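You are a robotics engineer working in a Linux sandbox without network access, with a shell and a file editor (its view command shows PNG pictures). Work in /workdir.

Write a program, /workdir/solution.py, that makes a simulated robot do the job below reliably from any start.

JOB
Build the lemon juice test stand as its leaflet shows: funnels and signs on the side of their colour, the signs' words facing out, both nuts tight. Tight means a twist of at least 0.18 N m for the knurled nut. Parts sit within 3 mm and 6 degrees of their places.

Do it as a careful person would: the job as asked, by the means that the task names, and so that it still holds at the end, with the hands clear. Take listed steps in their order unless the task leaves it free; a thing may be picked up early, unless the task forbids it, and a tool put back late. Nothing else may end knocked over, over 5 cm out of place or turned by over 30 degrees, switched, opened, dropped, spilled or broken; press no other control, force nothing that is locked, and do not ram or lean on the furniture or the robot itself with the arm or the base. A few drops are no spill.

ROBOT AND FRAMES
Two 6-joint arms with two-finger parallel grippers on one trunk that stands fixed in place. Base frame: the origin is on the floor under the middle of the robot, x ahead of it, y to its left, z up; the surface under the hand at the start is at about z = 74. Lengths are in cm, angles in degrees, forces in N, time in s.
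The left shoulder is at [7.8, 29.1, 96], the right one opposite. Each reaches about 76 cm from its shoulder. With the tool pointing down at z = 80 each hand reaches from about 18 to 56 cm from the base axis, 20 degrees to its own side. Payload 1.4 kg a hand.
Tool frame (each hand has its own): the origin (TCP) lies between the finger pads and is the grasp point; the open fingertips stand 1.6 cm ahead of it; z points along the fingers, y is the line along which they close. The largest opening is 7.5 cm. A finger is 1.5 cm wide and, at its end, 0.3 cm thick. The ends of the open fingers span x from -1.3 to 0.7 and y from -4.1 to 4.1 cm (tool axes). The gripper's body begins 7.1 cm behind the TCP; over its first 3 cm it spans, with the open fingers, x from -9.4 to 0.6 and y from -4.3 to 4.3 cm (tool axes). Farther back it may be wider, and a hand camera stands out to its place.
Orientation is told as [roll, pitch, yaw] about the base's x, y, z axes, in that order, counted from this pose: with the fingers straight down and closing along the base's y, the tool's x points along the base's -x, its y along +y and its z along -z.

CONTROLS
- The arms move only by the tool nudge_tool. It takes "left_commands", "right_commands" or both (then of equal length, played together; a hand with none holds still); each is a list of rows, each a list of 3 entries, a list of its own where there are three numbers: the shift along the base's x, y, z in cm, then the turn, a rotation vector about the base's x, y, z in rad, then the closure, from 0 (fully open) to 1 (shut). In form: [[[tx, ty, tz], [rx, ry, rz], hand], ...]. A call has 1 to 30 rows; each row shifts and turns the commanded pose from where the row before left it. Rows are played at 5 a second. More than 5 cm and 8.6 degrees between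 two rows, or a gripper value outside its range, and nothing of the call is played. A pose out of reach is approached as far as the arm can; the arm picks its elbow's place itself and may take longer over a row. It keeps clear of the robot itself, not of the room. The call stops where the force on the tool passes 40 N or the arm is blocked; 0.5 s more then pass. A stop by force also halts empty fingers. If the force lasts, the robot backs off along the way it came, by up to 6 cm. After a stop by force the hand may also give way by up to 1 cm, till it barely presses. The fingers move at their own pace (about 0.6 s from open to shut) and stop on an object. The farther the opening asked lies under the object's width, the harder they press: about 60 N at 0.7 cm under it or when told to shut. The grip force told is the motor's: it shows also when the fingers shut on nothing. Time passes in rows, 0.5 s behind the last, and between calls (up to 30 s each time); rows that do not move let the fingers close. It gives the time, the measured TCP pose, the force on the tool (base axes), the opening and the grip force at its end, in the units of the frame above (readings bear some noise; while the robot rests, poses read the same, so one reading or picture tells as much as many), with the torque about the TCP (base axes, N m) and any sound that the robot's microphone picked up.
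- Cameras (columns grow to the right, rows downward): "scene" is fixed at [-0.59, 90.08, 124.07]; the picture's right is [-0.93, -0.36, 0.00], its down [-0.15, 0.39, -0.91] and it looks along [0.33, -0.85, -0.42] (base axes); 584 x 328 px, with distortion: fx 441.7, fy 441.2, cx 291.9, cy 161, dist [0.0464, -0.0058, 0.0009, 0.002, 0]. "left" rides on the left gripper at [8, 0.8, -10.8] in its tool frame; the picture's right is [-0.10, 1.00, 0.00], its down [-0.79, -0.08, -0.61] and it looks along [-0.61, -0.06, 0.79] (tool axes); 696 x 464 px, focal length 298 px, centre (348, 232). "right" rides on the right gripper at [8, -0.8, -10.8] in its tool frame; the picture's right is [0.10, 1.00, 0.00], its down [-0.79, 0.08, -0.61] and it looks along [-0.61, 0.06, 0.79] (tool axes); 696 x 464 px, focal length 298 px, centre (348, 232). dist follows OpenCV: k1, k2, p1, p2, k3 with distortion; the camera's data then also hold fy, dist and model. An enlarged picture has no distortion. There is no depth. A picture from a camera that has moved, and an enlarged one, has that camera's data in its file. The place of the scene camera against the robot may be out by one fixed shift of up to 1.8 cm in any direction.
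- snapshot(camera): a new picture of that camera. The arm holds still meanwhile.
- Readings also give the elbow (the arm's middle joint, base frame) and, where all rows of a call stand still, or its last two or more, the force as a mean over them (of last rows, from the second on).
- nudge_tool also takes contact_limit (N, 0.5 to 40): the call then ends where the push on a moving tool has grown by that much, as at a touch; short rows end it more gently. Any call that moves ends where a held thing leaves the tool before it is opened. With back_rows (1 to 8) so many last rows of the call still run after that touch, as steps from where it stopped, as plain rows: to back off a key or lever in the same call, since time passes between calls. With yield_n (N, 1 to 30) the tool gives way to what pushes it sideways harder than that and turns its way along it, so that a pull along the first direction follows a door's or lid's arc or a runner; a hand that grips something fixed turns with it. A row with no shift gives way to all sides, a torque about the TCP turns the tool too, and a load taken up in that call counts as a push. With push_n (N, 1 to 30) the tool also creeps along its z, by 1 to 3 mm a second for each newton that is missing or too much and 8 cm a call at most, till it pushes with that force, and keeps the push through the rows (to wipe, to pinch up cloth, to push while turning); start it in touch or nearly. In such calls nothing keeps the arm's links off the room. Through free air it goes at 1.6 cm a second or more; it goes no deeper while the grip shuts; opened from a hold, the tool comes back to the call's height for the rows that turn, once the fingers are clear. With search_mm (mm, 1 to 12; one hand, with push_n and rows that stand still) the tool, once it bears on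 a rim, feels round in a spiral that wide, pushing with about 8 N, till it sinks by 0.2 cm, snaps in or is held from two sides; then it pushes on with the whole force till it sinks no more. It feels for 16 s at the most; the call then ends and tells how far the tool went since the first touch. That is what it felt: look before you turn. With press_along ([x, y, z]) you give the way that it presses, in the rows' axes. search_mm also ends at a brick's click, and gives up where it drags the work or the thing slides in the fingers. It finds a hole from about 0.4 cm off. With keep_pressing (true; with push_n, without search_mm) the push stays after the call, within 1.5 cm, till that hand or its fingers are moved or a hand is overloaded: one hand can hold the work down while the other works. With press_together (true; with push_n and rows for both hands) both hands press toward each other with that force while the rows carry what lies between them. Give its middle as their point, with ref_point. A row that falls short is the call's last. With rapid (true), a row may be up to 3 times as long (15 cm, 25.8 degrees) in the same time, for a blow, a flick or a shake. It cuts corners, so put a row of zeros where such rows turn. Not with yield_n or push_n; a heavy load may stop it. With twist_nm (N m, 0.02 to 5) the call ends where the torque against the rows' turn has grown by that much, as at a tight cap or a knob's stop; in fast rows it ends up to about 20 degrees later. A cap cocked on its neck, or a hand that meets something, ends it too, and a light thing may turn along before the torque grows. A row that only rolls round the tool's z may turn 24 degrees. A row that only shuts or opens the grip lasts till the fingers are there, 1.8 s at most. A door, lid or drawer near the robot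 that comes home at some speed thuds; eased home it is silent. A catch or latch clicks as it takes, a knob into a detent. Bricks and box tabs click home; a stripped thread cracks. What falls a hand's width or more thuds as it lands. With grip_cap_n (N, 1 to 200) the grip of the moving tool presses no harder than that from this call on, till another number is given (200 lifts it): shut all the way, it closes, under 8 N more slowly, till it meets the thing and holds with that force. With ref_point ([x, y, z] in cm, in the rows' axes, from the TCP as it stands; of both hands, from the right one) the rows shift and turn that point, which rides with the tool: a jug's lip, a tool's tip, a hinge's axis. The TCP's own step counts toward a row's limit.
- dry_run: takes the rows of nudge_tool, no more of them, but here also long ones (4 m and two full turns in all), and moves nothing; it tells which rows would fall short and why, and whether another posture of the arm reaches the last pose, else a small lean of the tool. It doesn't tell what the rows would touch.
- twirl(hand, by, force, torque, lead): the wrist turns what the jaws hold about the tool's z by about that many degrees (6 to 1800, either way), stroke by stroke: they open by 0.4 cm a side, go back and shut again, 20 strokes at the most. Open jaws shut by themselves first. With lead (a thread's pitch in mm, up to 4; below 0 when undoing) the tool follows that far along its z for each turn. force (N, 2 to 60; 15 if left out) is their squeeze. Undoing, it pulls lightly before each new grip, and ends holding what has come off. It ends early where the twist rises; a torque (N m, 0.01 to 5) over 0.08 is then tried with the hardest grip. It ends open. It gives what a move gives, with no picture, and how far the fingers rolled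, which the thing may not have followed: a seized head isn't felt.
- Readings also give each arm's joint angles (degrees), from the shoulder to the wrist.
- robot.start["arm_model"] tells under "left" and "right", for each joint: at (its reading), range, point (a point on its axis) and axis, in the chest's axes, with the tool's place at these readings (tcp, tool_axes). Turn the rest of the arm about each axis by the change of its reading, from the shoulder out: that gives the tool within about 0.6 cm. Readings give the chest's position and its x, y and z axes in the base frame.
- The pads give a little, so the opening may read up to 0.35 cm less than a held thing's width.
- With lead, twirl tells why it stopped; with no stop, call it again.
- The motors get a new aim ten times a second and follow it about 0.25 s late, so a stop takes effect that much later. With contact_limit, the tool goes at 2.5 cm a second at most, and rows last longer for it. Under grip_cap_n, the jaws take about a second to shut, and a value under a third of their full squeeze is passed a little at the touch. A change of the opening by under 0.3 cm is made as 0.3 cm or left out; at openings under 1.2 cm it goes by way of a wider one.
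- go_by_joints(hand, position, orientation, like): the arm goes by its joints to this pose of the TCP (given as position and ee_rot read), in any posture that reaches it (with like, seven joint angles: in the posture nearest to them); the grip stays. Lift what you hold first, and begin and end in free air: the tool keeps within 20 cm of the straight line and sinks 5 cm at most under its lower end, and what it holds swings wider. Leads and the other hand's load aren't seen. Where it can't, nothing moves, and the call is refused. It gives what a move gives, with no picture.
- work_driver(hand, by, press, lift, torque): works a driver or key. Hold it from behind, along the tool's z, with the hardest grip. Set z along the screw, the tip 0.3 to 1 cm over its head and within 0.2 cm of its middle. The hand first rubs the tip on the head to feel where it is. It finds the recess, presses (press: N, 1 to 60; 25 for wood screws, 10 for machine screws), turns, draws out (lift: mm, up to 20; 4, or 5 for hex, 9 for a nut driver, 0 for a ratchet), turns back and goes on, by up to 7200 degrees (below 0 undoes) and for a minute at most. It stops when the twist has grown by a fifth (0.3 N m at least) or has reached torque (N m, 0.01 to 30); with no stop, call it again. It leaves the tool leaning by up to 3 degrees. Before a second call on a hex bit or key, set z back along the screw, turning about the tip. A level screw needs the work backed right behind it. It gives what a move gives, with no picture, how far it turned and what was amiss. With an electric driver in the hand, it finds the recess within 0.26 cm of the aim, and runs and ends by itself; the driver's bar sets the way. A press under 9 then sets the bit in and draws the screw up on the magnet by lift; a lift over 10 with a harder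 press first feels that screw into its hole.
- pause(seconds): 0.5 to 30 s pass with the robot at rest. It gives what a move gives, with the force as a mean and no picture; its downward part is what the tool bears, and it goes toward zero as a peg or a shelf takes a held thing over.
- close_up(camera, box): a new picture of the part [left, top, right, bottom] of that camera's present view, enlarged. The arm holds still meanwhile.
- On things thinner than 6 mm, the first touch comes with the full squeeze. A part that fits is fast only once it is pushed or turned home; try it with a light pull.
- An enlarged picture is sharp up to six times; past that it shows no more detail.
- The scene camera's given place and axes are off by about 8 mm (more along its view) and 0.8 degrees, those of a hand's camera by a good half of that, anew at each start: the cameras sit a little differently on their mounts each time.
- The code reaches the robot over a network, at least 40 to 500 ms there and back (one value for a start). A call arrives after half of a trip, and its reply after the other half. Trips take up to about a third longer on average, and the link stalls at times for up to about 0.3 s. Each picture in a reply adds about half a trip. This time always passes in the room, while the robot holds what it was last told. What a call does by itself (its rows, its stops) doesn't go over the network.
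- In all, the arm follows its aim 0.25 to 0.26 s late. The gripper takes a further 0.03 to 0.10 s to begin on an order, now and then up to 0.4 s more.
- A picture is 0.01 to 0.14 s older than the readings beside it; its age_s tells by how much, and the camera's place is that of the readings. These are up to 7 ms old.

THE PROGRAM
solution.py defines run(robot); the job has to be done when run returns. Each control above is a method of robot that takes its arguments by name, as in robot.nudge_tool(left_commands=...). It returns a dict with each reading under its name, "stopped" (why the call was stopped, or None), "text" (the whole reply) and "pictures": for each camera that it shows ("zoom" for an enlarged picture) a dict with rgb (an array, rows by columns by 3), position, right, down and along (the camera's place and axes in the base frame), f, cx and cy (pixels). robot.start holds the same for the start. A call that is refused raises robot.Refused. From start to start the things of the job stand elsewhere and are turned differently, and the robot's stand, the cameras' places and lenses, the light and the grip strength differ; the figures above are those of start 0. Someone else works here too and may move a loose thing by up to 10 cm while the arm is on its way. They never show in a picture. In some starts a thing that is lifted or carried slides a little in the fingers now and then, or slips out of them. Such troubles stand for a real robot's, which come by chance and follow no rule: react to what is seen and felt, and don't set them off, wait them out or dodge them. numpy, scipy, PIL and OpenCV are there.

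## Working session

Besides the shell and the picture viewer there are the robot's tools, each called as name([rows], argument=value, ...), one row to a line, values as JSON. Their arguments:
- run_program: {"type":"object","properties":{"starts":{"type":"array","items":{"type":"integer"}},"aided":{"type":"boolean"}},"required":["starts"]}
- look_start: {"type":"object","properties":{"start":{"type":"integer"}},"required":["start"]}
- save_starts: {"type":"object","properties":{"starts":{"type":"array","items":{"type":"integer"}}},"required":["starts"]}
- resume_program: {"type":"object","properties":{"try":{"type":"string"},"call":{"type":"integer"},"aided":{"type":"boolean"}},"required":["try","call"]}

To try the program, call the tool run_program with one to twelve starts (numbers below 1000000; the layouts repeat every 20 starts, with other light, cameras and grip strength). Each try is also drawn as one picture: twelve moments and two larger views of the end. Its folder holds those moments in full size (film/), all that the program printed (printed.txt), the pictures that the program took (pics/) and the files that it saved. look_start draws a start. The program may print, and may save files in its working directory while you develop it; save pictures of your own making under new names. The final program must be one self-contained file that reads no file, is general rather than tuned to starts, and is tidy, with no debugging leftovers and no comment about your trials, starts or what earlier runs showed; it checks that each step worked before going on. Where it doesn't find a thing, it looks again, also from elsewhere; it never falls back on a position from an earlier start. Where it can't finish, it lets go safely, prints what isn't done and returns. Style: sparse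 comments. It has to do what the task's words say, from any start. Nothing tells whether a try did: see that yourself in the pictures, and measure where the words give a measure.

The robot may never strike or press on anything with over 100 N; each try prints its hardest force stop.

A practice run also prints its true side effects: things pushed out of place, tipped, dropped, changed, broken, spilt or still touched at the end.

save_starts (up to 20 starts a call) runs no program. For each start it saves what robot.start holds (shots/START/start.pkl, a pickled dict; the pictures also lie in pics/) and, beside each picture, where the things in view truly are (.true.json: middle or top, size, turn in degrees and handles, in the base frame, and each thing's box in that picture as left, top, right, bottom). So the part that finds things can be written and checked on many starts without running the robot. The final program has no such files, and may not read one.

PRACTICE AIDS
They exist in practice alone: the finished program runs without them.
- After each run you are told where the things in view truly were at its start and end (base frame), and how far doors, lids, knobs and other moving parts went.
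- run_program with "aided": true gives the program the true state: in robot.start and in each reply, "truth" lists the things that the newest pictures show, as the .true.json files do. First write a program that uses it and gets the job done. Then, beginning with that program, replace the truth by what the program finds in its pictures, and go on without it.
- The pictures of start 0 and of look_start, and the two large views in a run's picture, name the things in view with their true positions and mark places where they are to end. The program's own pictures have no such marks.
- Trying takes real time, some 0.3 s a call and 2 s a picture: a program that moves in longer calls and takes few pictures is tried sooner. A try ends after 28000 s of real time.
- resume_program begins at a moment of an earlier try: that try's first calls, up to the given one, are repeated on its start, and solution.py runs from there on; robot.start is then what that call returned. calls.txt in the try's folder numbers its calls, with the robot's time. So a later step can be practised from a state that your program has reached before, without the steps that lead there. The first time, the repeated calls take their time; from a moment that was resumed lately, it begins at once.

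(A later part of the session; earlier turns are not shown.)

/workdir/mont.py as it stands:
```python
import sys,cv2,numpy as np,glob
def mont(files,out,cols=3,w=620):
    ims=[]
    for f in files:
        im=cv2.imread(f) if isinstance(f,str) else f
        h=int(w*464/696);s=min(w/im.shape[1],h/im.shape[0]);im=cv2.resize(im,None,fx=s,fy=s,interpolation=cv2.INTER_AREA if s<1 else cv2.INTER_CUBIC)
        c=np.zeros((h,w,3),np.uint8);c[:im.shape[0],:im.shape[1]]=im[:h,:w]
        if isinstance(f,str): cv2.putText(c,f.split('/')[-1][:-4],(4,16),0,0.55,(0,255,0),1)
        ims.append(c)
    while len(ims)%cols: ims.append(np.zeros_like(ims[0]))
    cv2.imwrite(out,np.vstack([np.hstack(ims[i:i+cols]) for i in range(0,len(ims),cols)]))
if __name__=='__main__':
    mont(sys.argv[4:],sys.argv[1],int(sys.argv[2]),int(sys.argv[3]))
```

```bash
cd /workdir && cat src/k_job.py src/i_survey.py
```

```text
# ---------------------------------------------------------------- the job

class Seat:
    """A place in the stand: on top of its supports, at an offset in the first one's frame."""

    def __init__(self, room, kind, side):
        self.room, self.kind, self.side = room, kind, side
        self.colour = ("red" if side > 0 else "blue") if kind in ("sign", "funnel") else kind
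        self.name = kind + {1: " on the red side", 0: "", -1: " on the blue side"}[side]
        self.part, self.done = None, False

    def below(self, kind, side=None):
        return next(s.part for s in self.room.seats if s.kind == kind and side in (None, s.side))

    @property
    def support(self):
        if self.kind in ("nut", "funnel"):
            return self.below("bridge")
        if self.kind in ("sieve", "cone"):
            return self.below("funnel" if self.kind == "sieve" else "sieve", self.side)
        return self.room.parts[0]

    def pose(self):
        slab, T, s = self.room.parts[0].pose, self.support.pose, self.side
        if self.kind in ("nut", "funnel"):
            T = T @ turn(Z, 180 * (abs(yaw_of(inv(slab) @ T)) > 90))
        x, y, rim = dict(
            sign=(SLOT_X, SLOT_Y, SLAB_TOP), glass=(RING_X, ROW_Y, SLAB_TOP), post=(SOCKET_X, ROW_Y, SLAB_TOP),
            bridge=(0, ROW_Y, SLAB_TOP - DEPTH["post"] + POST_TOP), nut=(SOCKET_X, 0, POST_TOP - POST_WOOD),
            funnel=(RING_X, 0, BRIDGE_TOP), sieve=(0, 0, FUNNEL_TOP), cone=(0, 0, 3.2))[self.kind]
        T = T @ shift(s * x, y, rim - DEPTH[self.kind])
        return standing(*T[:3, 3], yaw_of(slab)) if self.kind == "sieve" else T

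    def takes(self, part):
        miss = inv(self.pose()) @ part.pose
        askew = wrap(yaw_of(miss), part.shape.period) if part.shape.period else 0
        low = -0.45 - THREAD * (self.kind == "nut")
        return (part.keyed and norm(miss[:2, 3]) < 0.7 and low < miss[2, 3] < 0.45 and abs(askew) < 4.5 and lean_of(miss) < 6)


def check_stand(room, views):
    """Follows the slab if it has moved, seeks each part that the views should show but don't, and reopens emptied seats."""
    slab = room.parts[0]
    sightings = [fit.pose for fit in map(slab_in, views) if fit]
    if sightings and all(norm(step_to(slab.pose, T) * [1, 1, 0, 0, 0, 0.25]) > 1 for T in sightings):
        move = standing(*sightings[0][:2, 3], slab.pose[2, 3], yaw_of(sightings[0])) @ inv(slab.pose)
        for part in [p for p in room.parts if p.done or p is slab]:
            part.pose = move @ part.pose
    for part in room.parts[1:]:
        if part.kind == "rack" or room.holder(part):
            continue
        view, = best_views(views, part.shape, part.pose, in_the_way(room, part), 1)
        if share_seen(view, part.shape, part.pose, in_the_way(room, part)) > 0.6 and norm(part.pose[:3, 3] - view.eye) < 55:
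            fit = fit_resting(room, part, [view], 0.4, dict(sieve=25, cone=9).get(part.kind, 2), vertical=0.25)
            say('    CHECK', part.name, part.done, round(fit.match, 2), round(fit.weakest, 2), fit.count, round(norm(part.pose[:3, 3] - view.eye))) #dev
            if fit.match < 0.2:
                with contextlib.suppress(Lost):
                    find_again(room, part)
                    reopen(room, part)


def reopen(room, part):
    for seat in room.seats:
        if seat.part is part and not seat.takes(part):
            seat.part, seat.done, part.done = None, False, False


def recover(room, arm, part, guesses):
    """Draws the hand back from where a part has gone astray, and finds it and all that it has moved."""
    with contextlib.suppress(Trouble):
        arm.line(arm.tool @ shift(z=-BACK_OFF))
    check_stand(room, find_again(room, part, *guesses))


def step_on(room, part, goals, seat=None):
    """Takes the next step toward one of the goals, in a seat or on the table; tells if the part is there."""
    steps = Planner(room, part, goals).steps()
    (how, arm, grasp, pose), origin = steps[0], part.pose
    say(room.robot.t, len(room.robot.log), part.name, [(h, a.name, round(180 - lean_of(g.pose)), T[:2, 3]) for h, a, g, T in steps]) #dev
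    try:
        if how == "pick":
            pick(room, arm, part, grasp)
        elif seat and not part.keyed:
            show_to_mate(room, room.holder(part))
            return False
        elif how == "air":
            hand_over(room, part, arm, grasp, pose)
        elif how == "table" or not seat:
            set_down(room, arm, pose)
        else:
            insert(room, arm, seat, pose)
            let_go(room, arm, pose)
            say('    result', step_to(seat.pose(), part.pose), seat.takes(part)); truth(part.kind) #dev
            return seat.takes(part)
        return how == "seat"
    except Trouble as trouble:
        say('    TROUBLE', trouble) #dev
        part.setbacks.append((arm, pose @ grasp.pose))
        with contextlib.suppress(Trouble):
            if isinstance(trouble, Astray):
                recover(room, arm, part, [origin, pose])
                return bool(seat) and seat.takes(part)
            if isinstance(trouble, Unseen):
                check_stand(room, look_round(room, seat.support, seat.pose()[:3, 3]))
        return False


def make_way(room, part, goals):
    """Moves aside the nearest loose part that keeps the hands from this one."""
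    parts = room.parts
    loose = [p for p in parts if p is not part and not p.done and p.kind not in ("slab", "rack", "sign")]
    loose.sort(key=lambda p: norm(p.pose[:2, 3] - part.pose[:2, 3]))
    for count, other in enumerate(loose[:4]):
        room.parts = [p for p in parts if p not in loose[:count + 1]]
        try:
            Planner(room, part, goals).steps()
        except NoWay:
            continue
        finally:
            room.parts = parts
        places = free_poses(room, other, keep_out=[(drum((20, 0), (20, 9)), upright(part.pose))])
        if places and any(step_on(room, other, places) for _ in range(8)):
            return
    raise Trouble(f"no grasp gets the {part.name} to its place")


def find_missing(room):
    listed = collections.Counter((part.kind, part.colour) for part in room.parts)
    for kind, colour in (collections.Counter((seat.kind, seat.colour) for seat in room.seats) - listed).elements():
        part = Part(kind, standing(45, 0), None if colour == kind else colour)
        find_again(room, part)
        room.parts.append(part)


def fill(room, seat):
    """Puts a part in the seat, unless an earlier seat turns out to be empty."""
    free = [p for p in room.parts if (p.kind, p.colour) == (seat.kind, seat.colour) and not p.done]
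    part = min(free, key=lambda p: (not room.holder(p), norm(p.pose[:2, 3] - seat.pose()[:2, 3])))
    for _ in range(24):
        goals = turned(seat.pose(), 30 if part.kind == "cone" and not part.keyed else part.shape.period)
        try:
            if step_on(room, part, goals, seat):
                part.done, seat.part = True, part
        except NoWay:
            make_way(room, part, goals)
        if seat.part or seat is not next_seat(room):
            return
    raise Trouble(f"the {part.name} could not be put in its place")


def next_seat(room):
    return next((seat for seat in room.seats if not seat.done), None)


def build(room):
    for _ in range(len(room.seats) + 8):
        seat = next_seat(room)
        if not seat:
            return
        if not seat.part:
            fill(room, seat)
        try:
            if seat.part and seat.kind == "nut":
                screw_on(room, seat)
            seat.done = bool(seat.part)
            checkpoint(room, f'{seat.kind}{seat.side}') #dev
        except Trouble as trouble:
            say('    TROUBLE', trouble) #dev
            for arm in room.arms:
                arm.grip(NUT_OPENING)
            find_again(room, seat.part)
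            reopen(room, seat.part)


def withdraw(room):
    """Sets down whatever is still held and draws both hands back."""
    for arm in room.arms:
        with contextlib.suppress(Trouble, Lost):
            if arm.load:
                part = arm.load[0]
                any(step_on(room, part, free_poses(room, part)) for _ in range(4))
    for arm in room.arms + room.arms[:1]:
        with contextlib.suppress(Trouble):
            room.park(arm)


def run(robot):
    room = Room(robot)
    room.seats = [Seat(room, kind, side) for kind in ("sign", "glass", "post", "bridge", "nut", "funnel", "sieve", "cone")
                  for side in ((0,) if kind == "bridge" else (1, -1))]
    try:
        survey(room)
        find_missing(room)
        checkpoint(room, 'survey') #dev
        build(room)
    except (Trouble, Lost, robot.Refused) as trouble:
        say(traceback.format_exc()) #dev
        print(f"Stopped: {trouble}.")
    withdraw(room)
    left = [seat.name for seat in room.seats if not seat.done]
    print("Not done: " + ", ".join(left) if left else "The stand is built.")
# ---------------------------------------------------------------- the first look round

LOOSE = (("funnel", "red", 1), ("funnel", "blue", 1), ("cone", None, 2), ("sieve", None, 2), ("nut", None, 2), ("glass", None, 2))


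def look_from(room, x, y, z, tilt):
    """Both hands go to a place high over the table, mirrored, and take a picture."""
    paths = {}
    for arm in room.arms:
        postures = arm.joints(shift(x, np.arange(y, 0, -2) * arm.side, z) @ pointing(0, tilt))
        centres, radii = room.balls(arm, postures, FULL_OPENING)
        gaps = np.min([wall.distance(centres) - radii for wall, _ in room.walls], (0, 2))
        paths[arm] = arm.with_lead(arm.timed([postures[np.argmax(gaps > TRAVEL_GAP)]], 3))
    send(paths)
    return [room.look(arm) for arm in room.arms]


def calibrate_on_slab(room):
    views, sightings = [], []

    def add(view):
        views.append(view)
        fit = slab_in(view)
        if fit:
            sightings.append((view, view.inverse @ fit.pose))

    for count, place in enumerate(((25, 27, 107, 0), (33, 25, 109, 25), (30, 18, 108, 12), (36, 20, 104, 20))):
        if count < 2 or len(sightings) < 2:
            for view in look_from(room, *place):
                add(view)
    if not sightings:
        raise Trouble("the slab is nowhere to be seen")
    slab = calibrate(room.arms, sightings, {})
    room.fixtures.append((block((slab[0, 3] + 4, 120), (-70, 70), (60, 108)), np.eye(4)))
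    for arm in room.arms:
        room.park(arm.mate)
        for q in telling_postures(room, arm, slab, 7):
            room.travel(arm, q)
            add(room.look(arm))
    room.park(room.arms[1])
    own = {arm: [view for view in views if view.arm is arm] for arm in room.arms}
    slab = calibrate(room.arms, sightings, {arm: fingers_in(own[arm]) for arm in room.arms})
    say('calibrated', len(sightings), slab[:2, 3], yaw_of(slab), [a.errors for a in room.arms]) #dev
    for view in views:
        tool = view.arm.tool_at(view.posture)
        view.set_pose(tool @ view.arm.camera_mount())
        view.hands = hand_solids(tool, FULL_OPENING)
    for arm in room.arms:
        arm.wood = wood_of(own[arm])
    return slab, views


def take_stock(room, slab, views):
    """Lists the parts that the views show; gives the leaflet's stand, and tells if no part is missing."""
    front, back, right, left = room.table
    area, top = (front + 0.5, min(back, front + 58), right + 1, left - 1), (front + 1, back - 1, right + 1, left - 1)
    room.parts = [Part("slab", slab)]
    leaflet = [(Solid(SHAPES["leaflet"].solids[0].corners * 1.04), find_leaflet(views, slab) @ shift(-0.5, 0, -0.3))]
    bridge = find_bridge(views, area, room.solids() + leaflet)
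    if bridge is not None:
        room.parts.append(Part("bridge", bridge))
    for kind, colour, count in LOOSE:
        if kind == "sieve":
            rack = find_rack(views, area, room.solids() + leaflet)
            if rack is not None:
                room.parts += [Part("rack", rack)] + [Part(k, rack @ T, c) for k, c, T in rack_seats()]
        poses = find_loose(views, Part(kind, None, colour), area, top, room.solids() + leaflet, count)
        room.parts += [Part(kind, pose, colour) for pose in poses]
    return leaflet, len(room.parts) == 17


def survey(room):
    slab, views = calibrate_on_slab(room)
    rounds = (((-24, 18, 100, 0), (-24, 40, 100, 0), (-14, 38, 102, 14)), ((-30, 30, 102, -10), (-12, 20, 104, 25), (-10, 42, 104, 35)))
    room.walls = walls(*np.clip(find_table(views)[2:], (-60, 43), (-43, 60)))
    for places in rounds:
        for ahead, y, z, tilt in places:
            views += look_from(room, np.clip(slab[0, 3] + ahead, 25, 42), y, z, tilt)
        room.table = find_table(views)
        room.walls = walls(*room.table[2:])
        fixtures, complete = take_stock(room, slab, views)
        if complete:
            break
    room.fixtures = fixtures
    say('stock', np.array(room.table), [(p.name, p.pose[:2, 3], round(float(yaw_of(p.pose)))) for p in room.parts]) #dev
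```

```bash
cd /workdir && cat src/c_shapes.py src/d_vision.py
```

```text
# ---------------------------------------------------------------- shapes of the parts and of the hand

def edge(a, b, n, inset=0.1):
    """Edge samples: rows of a point and the direction of the edge there."""
    a, b = np.array(a, float), np.array(b, float)
    inset = min(inset, 0.5 / norm(b - a))
    points = a + np.linspace(inset, 1 - inset, n)[:, None] * (b - a)
    return np.hstack([points, np.tile((b - a) / norm(b - a), (n, 1))])


def frame(hx, hy, z, counts, x=0.0, y=0.0):
    c = [(x - hx, y - hy, z), (x + hx, y - hy, z), (x + hx, y + hy, z), (x - hx, y + hy, z)]
    return np.vstack([edge(c[i], c[(i + 1) % 4], counts[i % 2]) for i in range(4)])


def uprights(hx, hy, z0, z1, n, x=0.0, y=0.0):
    return np.vstack([edge((x + i * hx, y + j * hy, z0), (x + i * hx, y + j * hy, z1), n)
                      for i in (-1, 1) for j in (-1, 1)])


def circle(r, z, n, x=0.0, y=0.0):
    return np.hstack([ring(r, z, n, x, y), ring(1, 0, n)[:, [1, 0, 2]] * [-1, 1, 0]])


def creases(corners, spacing):
    """Edge samples of a convex body, each followed by the normals of the two faces that meet there."""
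    hull, found = ConvexHull(corners), []
    for i, k in np.ndindex(hull.neighbors.shape):
        normals = hull.equations[[i, hull.neighbors[i, k]], :3]
        if i < hull.neighbors[i, k] and normals[0] @ normals[1] < 0.999:
            a, b = corners[np.delete(hull.simplices[i], k)]
            found += [np.r_[row, normals.ravel()] for row in edge(a, b, int(norm(b - a) / spacing))]
    return np.array(found)


def grid(xs, ys, zs):
    return np.array(list(itertools.product(xs, ys, zs)), float)


class Shape:
    """A part with its origin in the middle of its foot; it looks the same after a turn by period (0: any turn).

    spots show its colour. Flanks (round walls, as r0, z0, r1, z1) and creases count only where they bound its outline."""

    def __init__(self, solids, edges, spots, flanks=(), period=0, creases=np.zeros((0, 12))):
        self.solids, self.edges, self.spots = solids, np.vstack([np.zeros((0, 6)), *edges]), spots
        self.flanks, self.period, self.creases = flanks, period, creases
        corners = np.vstack([s.corners for s in solids])
        self.height, self.radius = corners[:, 2].max(), norm(corners[:, :2]).max()
        self.skin = np.vstack([s.skin(1.3) for s in solids])
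        self.corners, self.middle = corners, shift(z=self.height / 2)
        inner = np.vstack([p + 0.3 * (s.middle - p) / np.maximum(norm(s.middle - p), 0.3)[:, None]
                           for s in solids for p in [s.skin(1.3)]])
        self.body = np.random.default_rng(0).permutation(inner)[:60]

    def levelled(self, T):
        return upright(T) if lean_of(T) < min(6, 28 / self.radius) else T

    def outline(self, eye):
        facing = np.einsum("nij,nj->ni", self.creases[:, 6:].reshape(-1, 2, 3), eye - self.creases[:, :3])
        found = [self.edges, self.creases[facing.prod(1) < 0, :6]]
        for r0, z0, r1, z1 in self.flanks:
            c = (r0 + (r1 - r0) / (z1 - z0) * (eye[2] - z0)) / max(norm(eye[:2]), 1e-6)
            if abs(c) < 0.95:
                for a in np.arctan2(eye[1], eye[0]) + np.arccos(c) * np.array([1, -1]):
                    u = np.array([np.cos(a), np.sin(a)])
                    found.append(edge([*r0 * u, z0], [*r1 * u, z1], int(2.5 * np.hypot(z1 - z0, r1 - r0)) + 1))
        return np.vstack(found)


SLAB_TOP, SLOT_X, SLOT_Y, SOCKET_X, RING_X, ROW_Y = 2.2, 10.8, -4.2, 12.5, 5.2, 1.0
POST_WOOD, POST_TOP, BRIDGE_TOP, FUNNEL_TOP, NUT_TOP = 11.8, 14.0, 1.2, 5.4, 1.6
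CONE_RIB = [(2.4, 0), (2.4, 0.9), (2.4, 1.85), (2.32, 2.43), (2.14, 3.04), (1.86, 3.65), (1.48, 4.25), (0.98, 4.86), (0.36, 5.32)]


def on_leaflet(y, up):
    return 0.5 * up, y, 0.4 + 0.866 * up


def make_shapes():
    both = (-1, 1)
    slab = Shape(
        [block((-14.8, 14.8), (-6, 6), (0, SLAB_TOP))],
        [frame(14.8, 6, SLAB_TOP, (36, 14))]
        + [frame(2.86, 0.26, SLAB_TOP, (9, 1), s * SLOT_X, SLOT_Y) for s in both]
        + [frame(0.945, 0.945, SLAB_TOP, (4, 4), s * SOCKET_X, ROW_Y) for s in both]
        + [circle(r, SLAB_TOP, 28, s * RING_X, ROW_Y) for s in both for r in (2.675, 2.13)],
        grid((-13.8, -9.5, -1.5, 1.5, 9.5, 13.8), (-5.3, -2, 4.8), [SLAB_TOP]), period=360)
    bridge = Shape(
        [block((-14.2, 14.2), (-2.8, 2.8), (0, BRIDGE_TOP))],
        [frame(14.19, 2.79, z, (40, 12)) for z in (0, BRIDGE_TOP)]
        + [circle(r, z, n, s * x, 0) for z in (0, BRIDGE_TOP) for s in both for r, x, n in ((1.89, RING_X, 32), (0.355, SOCKET_X, 12))],
        grid((-13.5, -11, -8.5, -2, 0, 2, 8.5, 11, 13.5), (-2.1, 0, 2.1), [BRIDGE_TOP]), period=180)
    plate = np.vstack([grid((-2.8, 2.8), (-0.2, 0.2), (0.12, 4.6)), grid((-2.68, 2.68), (-0.08, 0.08), [0])])
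    sign = Shape(
        [Solid(plate)], [], np.vstack([grid((-2.4, -1.2, 0, 1.2, 2.4), [0], (1.5, 4.3)), grid((-2.5, 2.5), [0], (2.4, 3.4))]),
        period=360, creases=creases(plate, 0.19))
    post = Shape(
        [block((-0.9, 0.9), (-0.9, 0.9), (0, POST_WOOD)), drum((0.3, POST_WOOD), (0.3, 13.85), (0.2, POST_TOP))],
        [uprights(0.895, 0.895, 0.1, POST_WOOD, 16), frame(0.895, 0.895, POST_WOOD, (4, 4)), frame(0.9, 0.9, 0.1, (5, 5)),
         circle(0.2, POST_TOP + 0.02, 8)],
        grid([0], [0], np.linspace(3.5, 11, 10)), [(0.293, POST_WOOD, 0.293, 13.85)], 90)
    glass = Shape(
        [drum((1.87, 0), (2.2, 7.6))],
        [circle(2.2, 7.6, 40), circle(1.95, 7.6, 30), circle(1.87, 0, 36)]
        + [circle(1.87 + 0.043 * z, z, 12) for z in (1.6, 2.64, 3.68, 4.72)],
        np.vstack([ring(1.2, z, 5) for z in (1.2, 3, 5, 6.8)]), [(1.87, 0, 2.2, 7.6)])
    nut = Shape(
        [drum((0.9, 0), (0.9, 0.4)), drum((1.22, 0.4), (1.22, NUT_TOP))],
        [circle(1.21, NUT_TOP, 36), circle(0.341, NUT_TOP, 20), circle(1.24, 0.39, 36), circle(0.341, 0, 20), circle(0.91, 0, 26)],
        np.vstack([ring(0.8, NUT_TOP, 8), ring(0.6, 0.5, 4)]), [(1.24, 0.4, 1.24, NUT_TOP)])
    funnel = Shape(
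        [drum((1.83, 0), (1.83, 2.34)), drum((1.83, 2.34), (4.25, 4.19), (4.25, FUNNEL_TOP)),
         block((-0.7, 0.7), (-6.1, -4.1), (4.34, 5.33))],
        [circle(4.25, FUNNEL_TOP, 56), circle(3.935, FUNNEL_TOP, 40), circle(4.25, 4.19, 40), circle(1.83, 0, 32),
         frame(0.697, 0.95, 5.33, (4, 6), 0, -5.15), frame(0.697, 0.95, 4.34, (4, 6), 0, -5.15),
         uprights(0.697, 0, 4.34, 5.33, 2, 0, -6.1)],
        ring(3.4, 5.0, 14), [(1.83, 0, 1.83, 2.34), (1.83, 2.34, 4.25, 4.19)], 360)
    sieve = Shape(
        [drum((3.4, 0), (3.8, 1)), drum((4.3, 1.0), (4.3, 1.3)), block((-0.66, 0.66), (-0.66, 0.66), (1, 3.0))],
        [circle(4.3, 1.3, 56), circle(3.54, 1.3, 40), circle(4.3, 1.0, 30), frame(0.503, 0.503, 3.2, (4, 4)),
         frame(0.664, 0.664, 3.0, (3, 3)), uprights(0.664, 0.664, 1.3, 3.0, 6)],
        np.vstack([ring(3.9, 1.3, 12), ring(1.8, 0.5, 6)]), period=90)
    ribs = np.stack([ring(r, z, 12) for r, z in CONE_RIB], 1)
    socket = Shape([block((-2, 2), (-2, 2), (0, 1))], [frame(0.69, 0.69, 0, (8, 8))], None)
    cone = Shape(
        [Solid(np.vstack([*ribs, ring(2.4, 0, 24)]))],
        [circle(2.395, 0, 72)] + [edge(a, b, 2 if a[2] < 3 else 1, 0.25) for rib in ribs for a, b in zip(rib, rib[1:])],
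        np.vstack([ring(1.6, 1, 6), ring(1.3, 3, 6), ring(0.3, 4.6, 2)]), period=90)
    rack = Shape(
        [block((-8.5, 8.5), (-5, 5), (0, 2.4))], [frame(8.5, 5, 2.4, (20, 12)), frame(8.5, 5, 0, (20, 12))],
        grid([0], [0], [2.4]), period=360)
    board = [on_leaflet(y, up) for y, up in ((-21, 0), (21, 0), (21, 29.7), (-21, 29.7))]
    leaflet = Shape(
        [Solid(board + [(x, y, 0) for x in (0, 17) for y in (-21, 21)])],
        [edge(board[i - 1], board[i], 30, 0.03) for i in range(4)], None, period=360)
    return dict(leaflet=leaflet, slab=slab, bridge=bridge, sign=sign, post=post, glass=glass, nut=nut,
                funnel=funnel, sieve=sieve, cone=cone, socket=socket, rack=rack)


def joined(*placed):
    """One shape out of several, given as (kind, offset)."""
    solids = [Solid(s.corners + offset) for kind, offset in placed for s in SHAPES[kind].solids]
    edges = [SHAPES[kind].edges + np.pad(offset, (0, 3)) for kind, offset in placed]
    folds = np.vstack([SHAPES[kind].creases + np.pad(offset, (0, 9)) for kind, offset in placed])
    return Shape(solids, edges, None, period=360, creases=folds)


SHAPES = make_shapes()
SHAPES["frame"] = joined(("slab", np.zeros(3)), *(("post", np.array([s * SOCKET_X, ROW_Y, SLAB_TOP - 1.6])) for s in (-1, 1)))


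def finger_back(z):
    return -0.67 - 0.95 * (1.6 - z)


def finger_thickness(z):
    return np.interp(z, (-7.1, -6, -1, 1.6), (2.4, 2.2, 0.6, 0.25))


def finger_solid(z0, z1, s):
    return Solid([(x, s * y, z) for z in (z0, z1) for x in (finger_back(z), 0.6) for y in (0, finger_thickness(z))])


FINGERS = {s: [finger_solid(1.6, -1, s), finger_solid(-1, -7.1, s)] for s in (-1, 1)}
PALM = block((-9.4, 0.8), (-5.5, 5.5), (-13, -7))
WRIST = block((-8.4, -0.4), (-4, 4), (-24, -13))
CAMERA = Solid(np.vstack([grid((7, 10.2), (-2.4, 2.4), (-13.2, -10)), grid([0], (-1.6, 1.6), (-16.5, -14.3))]))


def hand_solids(T, opening):
    return [(PALM, T), (WRIST, T)] + [(f, T @ shift(y=s * opening / 2)) for s in (-1, 1) for f in FINGERS[s]]


def finger_edges(opening):
    """The outline of both fingertips as the hand's own camera sees it."""
    found = []
    for s in (-1, 1):
        y = s * (opening / 2 + 0.12)
        found += [edge((finger_back(1.6), y, 1.6), (finger_back(-2), y, -2), 14),
                  edge((finger_back(1.6), y, 1.6), (0.6, y, 1.6), 6, 0.2),
                  edge((0.6, y, 1.6), (0.6, y + s * 0.25, 1.6), 4, 0.35),
                  edge((0.6, y + s * 0.25, 1.6), (0.6, y + s * 0.6, -1), 12)]
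    return np.vstack(found)


def hand_balls(side, opening):
    """Balls (x, y, z, radius, 1 for the fingers' ends) that fill the hand and its camera."""
    balls = []
    for z in (1.5, 0.7, -0.2, -1.2, -2.4, -3.8, -5.3):
        half = finger_thickness(z) / 2
        for x in np.linspace(0.6 - half, finger_back(z) + half, 2 if z > 1 else 3 if z > -2 else 4):
            balls += [(x, s * (opening / 2 + half), z, half, z > -2) for s in (-1, 1)]
    balls += [(x, y, z, 1.6, 0) for x in (-7.8, -5.5, -3.2, -0.9) for y in (-4.2, -1.4, 1.4, 4.2) for z in (-8.7, -11.2)]
    balls += [(-4.4, 0, z, 4, 0) for z in (-13.5, -17)]
    balls += [(8.6, 0.8 * side, -11.6, 1.8, 0)] + [(8.6 - d, 0.8 * side, -11.6 - 0.45 * d, 0.9, 0) for d in (2, 4, 6, 8)]
    return np.array(balls)


class Part:
    def __init__(self, kind, pose, colour=None):
        self.kind, self.pose, self.colour = kind, pose, colour or kind
        self.shape = SHAPES[kind]
        self.name = f"{colour} {kind}" if colour else kind
        self.done, self.keyed = False, kind != "cone"
        self.setbacks = []

    def solids(self, pose=None):
        return [(s, self.pose if pose is None else pose) for s in self.shape.solids]


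def corners_of(part, pose=None):
    return apply(part.pose if pose is None else pose, part.shape.corners)


# ---------------------------------------------------------------- fitting shapes to pictures

def sample(image, uv):
    uv = np.asarray(uv, np.float32)
    flat = uv.reshape(-1, 2)
    padded = np.resize(flat, (-(-len(flat) // 1000), 1000, 2))
    out = cv2.remap(image, padded, None, cv2.INTER_LINEAR, borderMode=cv2.BORDER_REPLICATE)
    return out.reshape((-1,) + image.shape[2:])[:len(flat)].reshape(uv.shape[:-1] + image.shape[2:])


class Eye:
    """A hand's camera at some pose."""
    f, centre, size = 298.0, np.array([347.5, 231.5]), np.array([696, 464])

    def __init__(self, pose):
        self.set_pose(pose)

    def set_pose(self, pose):
        self.pose, self.inverse, self.eye = pose, inv(pose), pose[:3, 3]

    def project(self, points):
        p = apply(self.inverse, points)
        return p[..., :2] / np.maximum(p[..., 2:], 0.5) * self.f + self.centre

    def inside(self, uv, border=3):
        return ((uv > border) & (uv < self.size - 1 - border)).all(-1)

    def sees(self, points, solids, slack=-0.15):
        seen = np.ones(len(points), bool)
        for solid, T in solids:
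            back = inv(T)
            seen &= ~solid.hides(apply(back, self.eye), apply(back, points), -slack)
        return seen

    def scale(self, point):
        return self.f / norm(point - self.eye)


class View(Eye):
    """A picture of a hand's camera, with the place it was taken from."""

    def __init__(self, picture, arm, hands):
        super().__init__(arm.tool @ arm.camera_mount())
        self.rgb, self.size = picture["rgb"], np.array(picture["rgb"].shape[1::-1])
        self.f, self.centre = picture["f"], np.array([picture["cx"], picture["cy"]]) - 0.5
        self.arm, self.posture, self.hands = arm, arm.q, hands

    def smooth(self):
        return cv2.GaussianBlur(self.rgb.astype(np.float32), (0, 0), 0.7)


class Fit:
    """Finds the pose at which a shape's edges lie on the edges in some views.

    The pose may depart from the guess by spread @ z, with z of unit variance.
    """

    def __init__(self, shape, guess, spread, views, others=(), search=True):
        self.shape, self.guess, self.views = shape, guess, views
        self.spread = np.diag(spread) if np.ndim(spread) == 1 else spread
        self.blockers = [list(others) + v.hands for v in views]
        self.images = [v.smooth() for v in views]
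        starts = [(np.zeros(6), 2)] + [(z, 0) for z in (self.search() if search else [])]
        self.worth, self.match, self.weakest, self.z, self.count = max(
            (self.refine(*start) for start in starts), key=lambda fit: fit[0] - 0.003 * fit[3] @ fit[3])
        self.pose = self.pose_at(self.z)
        self.good = self.match > 0.47 and self.weakest > 0.25 and self.count > 15

    def pose_at(self, z):
        return moved(self.guess, z @ self.spread.T)

    def samples(self, T):
        """For each view, the visible edge samples in the shape's frame."""
        found = []
        for view, blockers in zip(self.views, self.blockers):
            eye = apply(inv(T), view.eye)
            E = self.shape.outline(eye)
            for solid in self.shape.solids:
                E = E[~solid.hides(eye, E[:, :3], -0.04)]
            P = apply(T, E[:, :3])
            found.append(E[view.inside(view.project(P), 5) & view.sees(P, blockers, -0.1)])
        return found

    @staticmethod
    def across(view, T, E):
        u = view.project(apply(T, E[:, :3]))
        t = view.project(apply(T, E[:, :3] + 0.01 * E[:, 3:])) - u
        t /= norm(t)[..., None] + 1e-12
        return u, t[..., ::-1] * [1, -1]

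    def search(self):
        rng = np.random.default_rng(0)
        sets = [(v, E[::len(E) // 70 + 1]) for v, E in zip(self.views, self.samples(self.guess)) if len(E) > 8]
        if not sets:
            return []
        maps = [self.edge_maps(v) for v, _ in sets]
        zs = np.vstack([np.zeros(6), rng.normal(size=(2500, 6)) * 1.15])
        for blur, keep in ((2.6, 40), (1.6, 12), (0.9, 1)):
            poses, score = self.pose_at(zs), 0
            for (view, E), (zoom, layers) in zip(sets, maps):
                u, n = self.across(view, poses, E)
                layer = np.round(np.arctan2(n[..., 1], n[..., 0]) * 8 / np.pi).astype(int) % 8
                soft = cv2.GaussianBlur(cv2.dilate(layers, np.ones((3, 3)), iterations=int(blur)), (0, 0), blur)
                pixel = np.clip(np.round((u + 0.5) * zoom - 0.5), 0, np.array(soft.shape[1::-1]) - 1).astype(int)
                score = score + soft[pixel[..., 1], pixel[..., 0], layer].sum(1)
            score = score / sum(len(E) for _, E in sets) - 0.003 * (zs ** 2).sum(1)
            best = zs[np.argsort(-score)[:keep]]
            jitter = min(0.4, 0.09 * blur / np.abs(self.spread[:3]).max())
            zs = np.vstack([best, best[rng.integers(keep, size=1200)] + rng.normal(size=(1200, 6)) * jitter])
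        return best

    def edge_maps(self, view):
        zoom = min(1.0, 10 / view.scale(self.guess[:3, 3]))
        image = cv2.resize(view.smooth(), None, fx=zoom, fy=zoom, interpolation=cv2.INTER_AREA)
        gy, gx = np.gradient(np.log(image + 15), axis=(0, 1))
        xx, xy, yy = (gx * gx).sum(-1), (gx * gy).sum(-1), (gy * gy).sum(-1)
        strength, way = np.sqrt(xx + yy), np.arctan2(2 * xy, xx - yy)
        facing = np.maximum(np.cos(way[..., None] - np.arange(8, dtype=np.float32) * np.float32(np.pi / 4)), 0)
        return zoom, (strength ** 2 / (strength ** 2 + 0.06 ** 2))[..., None] * facing

    def nearest_edges(self, image, u, n, reach):
        s = np.arange(-reach - 1, reach + 1.01, 0.5)
        along = n[:, ::-1] * [1, -1]
        line = sum(sample(image, (u + k * along)[:, None] + s[:, None] * n[:, None]) for k in (-2, -0.7, 0.7, 2)) / 4
        step = norm(line[:, 2:] - line[:, :-2])
        contrast = step / (norm(line[:, 1:-1]) + 25)
        s, rows = s[1:-1], np.arange(len(u))
        peak = (step[:, 1:-1] >= step[:, :-2]) & (step[:, 1:-1] >= step[:, 2:])
        worth = np.sqrt(contrast[:, 1:-1]) * np.exp(-(s[1:-1] / reach) ** 2) * peak
        i = worth.argmax(1) + 1
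        a, b, c = step[rows, i - 1], step[rows, i], step[rows, i + 1]
        offset = s[i] + 0.25 * np.clip((a - c) / np.minimum(a - 2 * b + c, -1e-6), -1, 1)
        strength = contrast[rows, i] * (worth.max(1) > 0)
        return offset, strength ** 2 / (strength ** 2 + 0.02 ** 2)

    @staticmethod
    def doubled(E, u, n, scale):
        """Which samples lie, in the picture, on another edge of the shape."""
        apart = u[:, None] - u
        close = (np.abs((apart * n[:, None]).sum(-1)) < 1.5) & (norm(apart) < 0.45 * scale) & (np.abs(n @ n.T) > 0.95)
        return (close & (norm(E[:, None, :3] - E[:, :3]) > 1)).any(1)

    def refine(self, z, skip):
        """Gives the fit's worth, the share of edges that match in all and in the weakest way, z and the number of samples."""
        for width in (0.3, 0.22, 0.15, 0.1, 0.07, 0.07)[skip:]:
            poses = self.pose_at(z + np.vstack([np.zeros(6), 1e-3 * np.eye(6)]))
            rows, seen = [], []
            for view, image, E in zip(self.views, self.images, self.samples(poses[0])):
                if len(E):
                    u, n = self.across(view, poses, E)
                    scale = view.scale(poses[0, :3, 3])
                    reach = max(width * scale, 1.5 + 8 * width)
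                    offset, weight = self.nearest_edges(image, u[0], n[0], reach)
                    slope = ((u[1:] - u[0]) * n[0]).sum(-1).T / 1e-3
                    noise = np.hypot(0.5, 0.015 * scale)
                    rows.append(np.column_stack([slope / noise, offset / noise, weight, np.full(len(E), reach / noise / 4)]))
                    seen.append((E, u[0], n[0], scale))
            if not rows:
                return 0.0, 0.0, 0.0, z, 0
            rows = np.vstack(rows)
            A, b, weight, soft = rows[:, :6], rows[:, 6], rows[:, 7], rows[:, 8]
            dz = np.zeros(6)
            for _ in range(5):
                w = 0.3 * weight / (1 + ((b - A @ dz) / soft) ** 2)
                H = A.T @ (A * w[:, None]) + np.eye(6)
                dz = np.linalg.solve(H, A.T @ (w * b) - z)
            z = z + dz
        hits = weight * np.exp(-0.5 * ((b - A @ dz) / 1.5) ** 2)
        weakest = eigh(A.T @ (A * hits[:, None]) + 10 * np.eye(6), A.T @ A + 10 * np.eye(6))[0][0]
        worth = (hits * (1 - 0.6 * np.concatenate([self.doubled(*edges) for edges in seen]))).mean() + 0.5 * weakest
        return worth, hits.mean(), weakest, z, len(rows)


def spread_in(frame_pose, pose, sigmas):
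    """A spread given along the axes of, and about the origin of, another frame."""
    R, arm = frame_pose[:3, :3], pose[:3, 3] - frame_pose[:3, 3]
    L = np.zeros((6, 6))
    L[:3, :3], L[3:, 3:] = R, R
    L[:3, 3:] = np.radians(np.cross(R.T, arm).T)
    return L * sigmas
```

```bash
cd /workdir && ls runs/044_start46 | head -30; ls runs/044_start46/film | head -20; cat start0/pics/000_scene.json; cat dev/near.py; cat dev/lab.py | head -80
```

```text
calls.txt
ck_0046_survey.pkl
ck_0107_sign1.pkl
ck_0140_sign-1.pkl
ck_0172_glass1.pkl
ck_0204_glass-1.pkl
ck_0255_post1.pkl
ck_0304_post-1.pkl
ck_0341_bridge0.pkl
ck_0481_nut1.pkl
ck_0625_nut-1.pkl
ck_0660_funnel1.pkl
ck_0690_funnel-1.pkl
ck_0719_sieve1.pkl
ck_0781_sieve-1.pkl
ck_2717_cone1.pkl
ck_2761_cone-1.pkl
film
film.png
fits.pkl
log.pkl
p1001.png
p1008.png
p1019.png
p102.png
p1022.png
p1027.png
p103.png
p1033.png
p1038.png
00_0s.png
01_87s.png
02_226s.png
03_364s.png
04_705s.png
05_1080s.png
06_1493s.png
07_2038s.png
08_2777s.png
09_3241s.png
10_3787s.png
11_4361s.png
{"position": [-0.59, 90.08, 124.07], "right": [-0.9331, -0.3597, 0.0], "down": [-0.1513, 0.3926, -0.9072], "along": [0.3263, -0.8465, -0.4207], "f": 441.7, "cx": 291.9, "cy": 161.0, "fy": 441.2, "dist": [0.0464, -0.0058, 0.0009, 0.002, 0], "model": "radial", "age_s": 0.058}"""which of the arm's balls is nearest to what: python3 dev/near.py RUN:START hand calls..."""
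exec(open('/workdir/dev/lab.py').read())
d=rundir(*sys.argv[1].split(':'));L=pickle.load(open(d+'/log.pkl','rb'))
for c in map(int,sys.argv[3:]):
    n=max(k for k in (int(f.split('ck_')[1][:4]) for f in glob.glob(d+'/ck_*')) if k<=c);room=ck(d,n);arm=[a for a in room.arms if a.name==sys.argv[2]][0]
    while 'left_joint angles' not in L[c][2]: c-=1
    arm.read(L[c][2],None);C,R=room.balls(arm,arm.q[None],arm.width);out=[]
    for p in room.parts:
        g=np.min([s.distance(apply(inv(T),C[0]))-R for s,T in p.solids()],0);out.append((round(float(g.min()),2),p.name,int(g.argmin()),C[0,g.argmin()].round(1).tolist()))
    for s,T in room.fixtures+room.walls+BODY:
        g=s.distance(apply(inv(T),C[0]))-R;out.append((round(float(g.min()),2),'fix',int(g.argmin()),C[0,g.argmin()].round(1).tolist()))
    print(c,arm.q.round(),sorted(out)[:3])
import sys,glob,os,pickle,time
sys.path.insert(0,'/workdir')
for _f in sorted(glob.glob('/workdir/src/*.py')): exec(compile(open(_f).read(),_f,'exec'))
from mont import mont
from lay import things
np.set_printoptions(precision=2,suppress=True,linewidth=200)
class Fake: pass
def rundir(n,s=None): return glob.glob(f'/workdir/runs/{int(n):03d}_start{"*" if s is None else s}')[0]
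def survey_data(d,cal=True):
    r=Fake();r.start=pickle.load(open(d+'/log.pkl','rb'))[0][2];room=Room(r);A={a.name:a for a in room.arms};V=[]
    for p in pickle.load(open(d+'/views.pkl','rb')):
        a=A[p['arm']];a.q=a.command=p['posture'];V.append(View(p,a,[]))
    def repose():
        for v in V: T=v.arm.tool_at(v.posture);v.set_pose(T@v.arm.camera_mount());v.hands=hand_solids(T,7.5)
    repose()
    if os.path.exists(d+'/cal.pkl'): S,F=pickle.load(open(d+'/cal.pkl','rb'))
    else:
        S=[(i,v.inverse@f.pose) for i,v in enumerate(V[:18]) for f in [slab_in(v)] if f];F={a.name:fingers_in([v for v in V if v.arm is a]) for a in room.arms}
        pickle.dump((S,F),open(d+'/cal.pkl','wb'))
    S=[(V[i],T) for i,T in S];F={A[k]:f for k,f in F.items()}
    slab=calibrate(room.arms,S,F);repose()
    return room,V,S,F,slab
def overlay(view,shape,T,E=None,size=420,pad=15,col=(0,255,0)):
    if E is None:
        eye=apply(inv(T),view.eye);E=shape.outline(eye)
        for s in shape.solids: E=E[~s.hides(eye,E[:,:3],-.04)]
    u=view.project(apply(T,E[:,:3]));lo=u.min(0)-pad;hi=u.max(0)+pad;k=min(size*1.5/(hi-lo)[0],size/(hi-lo)[1]);c=(lo+hi)/2
    o=np.array([size*.75,size/2])-c*k
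    im=cv2.warpAffine((255*(view.rgb[:,:,::-1]/255.)**.75).astype(np.uint8),np.array([[k,0,o[0]],[0,k,o[1]]]),(int(size*1.5),size),flags=cv2.INTER_CUBIC)
    for p in u*k+o: cv2.circle(im,(int(p[0]*16),int(p[1]*16)),14,col,-1,cv2.LINE_AA,4)
    return im
KIND={'marble slab':'slab','funnel bridge':'bridge','square post':'post','test glass':'glass','knurled nut':'nut','pip sieve':'sieve','reamer cone':'cone','post holder':'rack'}
def true_parts(i,slab=None,T=None):
    out=[]
    for t in (T or things(i%20)):
        n=t['name'];k=KIND.get(n) or n.split()[1];P=standing(t['centre'][0],t['centre'][1],t['foot_top_z'][0],t['yaw'])
        if k=='funnel': P=P@shift(y=.95)
        out.append(Part(k,P,None if n in KIND else n.split()[0]))
    if slab is not None:
        D=slab@inv([p for p in out if p.kind=='slab'][0].pose)
        for p in out: p.pose=D@p.pose
    return out
import io
def fits(d):
    class U(pickle.Unpickler):
        def persistent_load(s,p): return None if p[0]=='r' else globals()[p[1]] if p[0]=='c' else SHAPES[p[1]]
    f=open(d+'/fits.pkl','rb');out=[]
    while True:
        try: out.append(U(f).load())
        except EOFError: return out
def ck(d,call):
    class U(pickle.Unpickler):
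        def persistent_load(s,p): return None if p[0]=='r' else globals()[p[1]] if p[0]=='c' else SHAPES[p[1]]
    return U(open(glob.glob(f'{d}/ck_{call:04d}_*')[0],'rb')).load()
def view_of(d,v):
    V=View.__new__(View);f=f'{d}/p{v["call"]}.png'
    V.rgb=cv2.imread(f)[:,:,::-1].copy();V.size=np.array(V.rgb.shape[1::-1]);V.f=v['f'];V.centre=v['centre'];V.set_pose(v['pose']);V.hands=[(Solid(c),T) for c,T in v['hands']];V.call=v['call'];return V
def refit(d,F,**k): return Fit(SHAPES[F['kind']],F['guess'],k.pop('spread',F['spread']),[view_of(d,v) for v in F['views']],[(Solid(c),T) for c,T in F['others']],**k)
def show(d,calls,out='v/a.png',cols=3,w=620):
    """pictures with the visible edge samples of all fits made on them"""
    FS=fits(d);ims=[]
    for c in calls:
        im=None
        for F in FS:
            for v in F['views']:
                if v['call']!=c: continue
                V=view_of(d,v)
                if im is None: im=cv2.resize((255*(V.rgb[:,:,::-1]/255.)**.75).astype(np.uint8),None,fx=1.5,fy=1.5,interpolation=cv2.INTER_CUBIC)
                f=Fit.__new__(Fit);f.shape=SHAPES[F['kind']];f.views=[V];f.blockers=[[(Solid(c_),T) for c_,T in F['others']]+V.hands]
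                E=f.samples(F['pose'])[0]
                for p in (V.project(apply(F['pose'],E[:,:3]))+.5)*1.5-.5: cv2.circle(im,(int(p[0]*16),int(p[1]*16)),30,(0,255,0) if F['match']>.3 else (255,0,255),-1,cv2.LINE_AA,4)
        if im is None: im=cv2.imread(f'{d}/p{c}.png')
        cv2.putText(im,str(c),(5,30),0,1,(0,255,255),2);ims.append(im)
    mont(ims,out,cols,w)
def dims(make,p0,recs,sig=.1,iters=5,widths=(.2,.15,.1,.07,.05),loose=1.):
    """recs: (dir, fit record). Joint Gauss-Newton on the shape's parameters and all poses."""
    names=list(p0);p=np.array([p0[n] for n in names],float);p_0=p.copy();mk=lambda p:make(**dict(zip(names,p)))
    D=[]
    for d,F in recs:
        f=Fit.__new__(Fit);f.views=[view_of(d,v) for v in F['views']][-1:];f.guess=F['pose'];f.spread=F['spread']*loose;f.images=[v.smooth() for v in f.views]
```

View /workdir/start0/pics/000_scene.png

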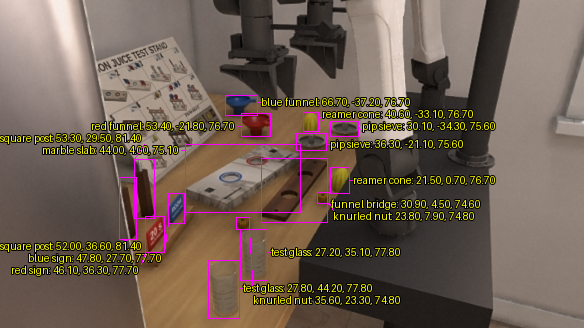

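```bash
cd /workdir && cat mk.py && cat dev/rec.py && cat dev/h1.py | head -60
```

```text
"""python3 mk.py [final] [stop=NAME] [from=RUN:CALL[:START]] [extra.py]"""
import sys,glob,base64,zlib,re
src=''.join(open(f).read() for f in sorted(glob.glob('src/*.py')))
if 'final' in sys.argv:
    src=''.join(l for l in src.splitlines(True) if not l.rstrip().endswith('#dev')).rstrip()+'\n'
else:
    src+='\n'+open('dev/rec.py').read()
    for a in sys.argv[1:]:
        if a.startswith('stop='): src+=f'STOP_AT={a[5:]!r}\n'
        elif a.startswith('from='):
            r,c,*s=a[5:].split(':');f=glob.glob(f'runs/{int(r):03d}_start{s[0] if s else "*"}/ck_{int(c):04d}_*.pkl')[0];print(f)
            src+=f'STATE=({int(c)},{base64.b64encode(zlib.compress(open(f,"rb").read()))!r})\n'
        else: src+=open(a).read()
compile(src,'solution.py','exec');open('solution.py','w').write(src)
import pickle, time, base64, zlib, traceback, io
np.set_printoptions(precision=2, suppress=True, linewidth=220)
def say(*a):
    print(*[str(x).replace('array(','').replace('np.float64','') for x in a],file=open('say.txt','a'))
class Rec:
    def __init__(s,robot,base=0):
        s._r=robot;s.start=robot.start;s.Refused=robot.Refused;s.log=[None]*base+[('start',{},s.strip(robot.start))];s.t=0;s.views=[]
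    def strip(s,r):
        r=dict(r)
        if 'pictures' in r: r['pictures']={k:{a:b for a,b in p.items() if a!='rgb'} for k,p in r['pictures'].items()}
        return r
    def __getattr__(s,name):
        if name.startswith('__'): raise AttributeError(name)
        def f(**kw):
            try: r=getattr(s._r,name)(**kw)
            except s.Refused as e:
                s.log.append((name,kw,{'refused':str(e)}));say('   REFUSED',len(s.log)-1,e);raise
            s.log.append((name,kw,s.strip(r)));s.t=r.get('time_s',s.t);s.last=r
            if r.get('stopped'): say('   STOP',len(s.log)-1,r['stopped'])
            for l in r.get('text','').split('\n'):
                if 'sound' in l or 'heard' in l: say('   SOUND',len(s.log)-1,l)
            return r
        return f
    def save(s): pickle.dump(s.log,open('log.pkl','wb'))
class _P(pickle.Pickler):
    def persistent_id(s,o):
        if isinstance(o,type) and globals().get(o.__name__) is o and o.__module__==Room.__module__: return ('c',o.__name__)
        if type(o).__name__=='Rec': return ('r',)
        if isinstance(o,Shape):
            for k,v in SHAPES.items():
                if v is o: return ('s',k)
def dumps(o):
    b=io.BytesIO();_P(b).dump(o);return b.getvalue()
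def loads(data,robot):
    class U(pickle.Unpickler):
        def persistent_load(s,p): return robot if p[0]=='r' else globals()[p[1]] if p[0]=='c' else SHAPES[p[1]]
    return U(io.BytesIO(data)).load()
class Halt(BaseException): pass
STOP_AT=None;STATE=None
def checkpoint(room,name):
    n=len(room.robot.log)-1
    open(f'ck_{n:04d}_{name}.pkl','wb').write(dumps(room));say('CK',n,name,room.robot.t,round(time.time()-T0),round(time.process_time()))
    if name==STOP_AT: raise Halt()
T0=time.time()
_Fit=Fit
class Fit(_Fit):
    def __init__(s,shape,guess,spread,views,others=(),*a,**k):
        super().__init__(shape,guess,spread,views,others,*a,**k)
        kind=[n for n,v in SHAPES.items() if v is shape]
        if kind and REC and all(hasattr(v,'call') for v in views):
            with open('fits.pkl','ab') as f: f.write(dumps(dict(kind=kind[0],guess=guess,spread=s.spread,pose=s.pose,match=s.match,others=[(o.corners,T) for o,T in others],views=[dict(call=v.call,f=v.f,centre=v.centre,pose=v.pose,hands=[(o.corners,T) for o,T in v.hands]) for v in views])))
_look=Room.look
def _looked(room,arm,points=None):
    v=_look(room,arm,points);v.call=len(room.robot.log)-1;cv2.imwrite(f'p{v.call}.png',v.rgb[:,:,::-1]);return v
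Room.look=_looked
REC=None
_run=run
def run(robot):
    global REC
    REC=r=Rec(robot,STATE[0] if STATE else 0)
    try:
        if STATE: resumed(loads(zlib.decompress(base64.b64decode(STATE[1])),r))
        else: _run(r)
    except Halt: pass
    except Exception:
        say(traceback.format_exc());print(traceback.format_exc()[-600:])
    finally: r.save()
def truth(*names):
    for l in REC.log[:-6:-1]:
        if l and l[2].get('truth'):
            T=l[2]['truth'];T=T['things'] if isinstance(T,dict) and 'things' in T else T
            say('    TRUE',[tuple(v for k,v in t.items() if k not in('box','size','foot_top_z')) for t in T if any(n in t['name'] for n in names)]);return
def fresh(room):
    room.arms[0].mate,room.arms[1].mate=room.arms[::-1]
    for p in room.parts: p.shape=SHAPES[p.kind]
    for a in room.arms:
        if not hasattr(a,'gain'): a.gain,a.bias,a.threshold=np.ones(6),np.zeros(6),np.full((2,6),1.35)
def resumed(room):
    fresh(room)
    try: build(room)
    except (Trouble,Lost): say(traceback.format_exc())
    withdraw(room)

NAMES=dict(sign='sign',glass='glass',post='square post',bridge='bridge',nut='nut',funnel='funnel',sieve='sieve',cone='cone')
def true_of(part):
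    seen={}
    for l in REC.log[::-1][:14]:
        if l and l[2].get('truth'):
            c=[t for t in l[2]['truth'] if NAMES[part.kind] in t['name'] and (part.colour==part.kind or part.colour in t['name'])]
            c=[t for t in c if all(norm(np.array(t['centre'])-(p.pose@p.shape.middle)[:3,3])>2.2 for p in ROOM.parts if p is not part and p.kind==part.kind)]
            if c: return min(c,key=lambda t:norm(np.array(t['centre'])-(part.pose@part.shape.middle)[:3,3]))
def tumble(room,part,rng):
    places=free_poses(room,part,margin=5) or free_poses(room,part)
    for _ in range(4):
        if room.holder(part): break
        step_on(room,part,places)
    arm=room.holder(part)
    if not arm: raise Trouble('not picked')
    lo,hi=[(20,60),(60,110),(60,110),(125,180)][rng.integers(4)]
    P=np.array([places[i][:3,3] for i in rng.integers(len(places),size=6000)]);P[:,0]=np.maximum(P[:,0],room.table[0]+10)
    poses=shift(*(P+[0,0,1]*rng.uniform(6,16,(6000,1))).T);poses[:,:3,:3]=Rotation.random(6000,random_state=int(rng.integers(1e6))).as_matrix();poses=poses@inv(part.shape.middle)
    q=arm.joints(poses@inv(arm.load[1]));ok=leeway(q)>3;poses,q=poses[ok],q[ok]
    ok=room.clearance(arm,q,arm.opening,arm.load)>2.6;poses,q=poses[ok],q[ok];L=lean_of(poses)
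    k=np.argmin(np.maximum(np.maximum(lo-L,L-hi),0)+0.3*np.maximum(180-lean_of(arm.tool_at(q))-70,0))
    room.park(arm.mate);room.travel(arm,q[k]);part.pose,arm.load=arm.tool@arm.load[1],None;arm.grip(FULL_OPENING)
    say('TUMBLE',len(REC.log),part.name,round(L[k]),part.pose[:3,3])
    recover(room,arm,part,[])
def _run(robot):
    global ROOM
    ROOM=room=Room(robot)
    room.seats=[Seat(room,kind,side) for kind in ("sign","glass","post","bridge","nut","funnel","sieve","cone") for side in ((0,) if kind=="bridge" else (1,-1))]
    survey(room);find_missing(room);checkpoint(room,'survey')
    rng=np.random.default_rng(int(abs(robot.start['left_position'][0])*1000))
    todo=[[p for p in room.parts if p.kind==k][rng.integers(1 if k=='bridge' else 2)] for k in KINDS]
    for part in todo:
        try:
            try: tumble(room,part,rng)
            finally:
                t=true_of(part);say('FOUND',len(REC.log),part.name,(part.pose@part.shape.middle)[:3,3],round(lean_of(part.pose)),round(yaw_of(part.pose)),part.keyed,'true',t and (t['centre'],t['tilt'],t['yaw']))
                checkpoint(room,'found_'+part.kind)
            seat=[s for s in room.seats if s.kind=='sign' and s.colour==part.colour][0] if part.kind=='sign' else None
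            if lean_of(part.pose)<1 and not seat: say('RESCUE',part.name,'stands');continue
            for n in range(12):
                if step_on(room,part,[seat.pose()] if seat else free_poses(room,part),seat): break
            else: raise Trouble('12 steps')
            part.done=bool(seat);t=true_of(part);say('RESCUE',part.name,'ok',n+1,t and (t['centre'],t['tilt'],t['yaw']))
        except (Trouble,Lost) as e:
            say('RESCUE',part.name,'FAILED',len(REC.log),e);t=true_of(part)
            arm=room.holder(part)
            if arm:
                with contextlib.suppress(Trouble): room.park(arm)
                arm.load=None;arm.grip(FULL_OPENING)
            elif t and t['centre'][2]>70: part.pose=standing(*t['centre'][:2],TABLE,t['yaw'])
    withdraw(room)
KINDS=['nut','cone','sieve','funnel','post','glass','sign','bridge']
```

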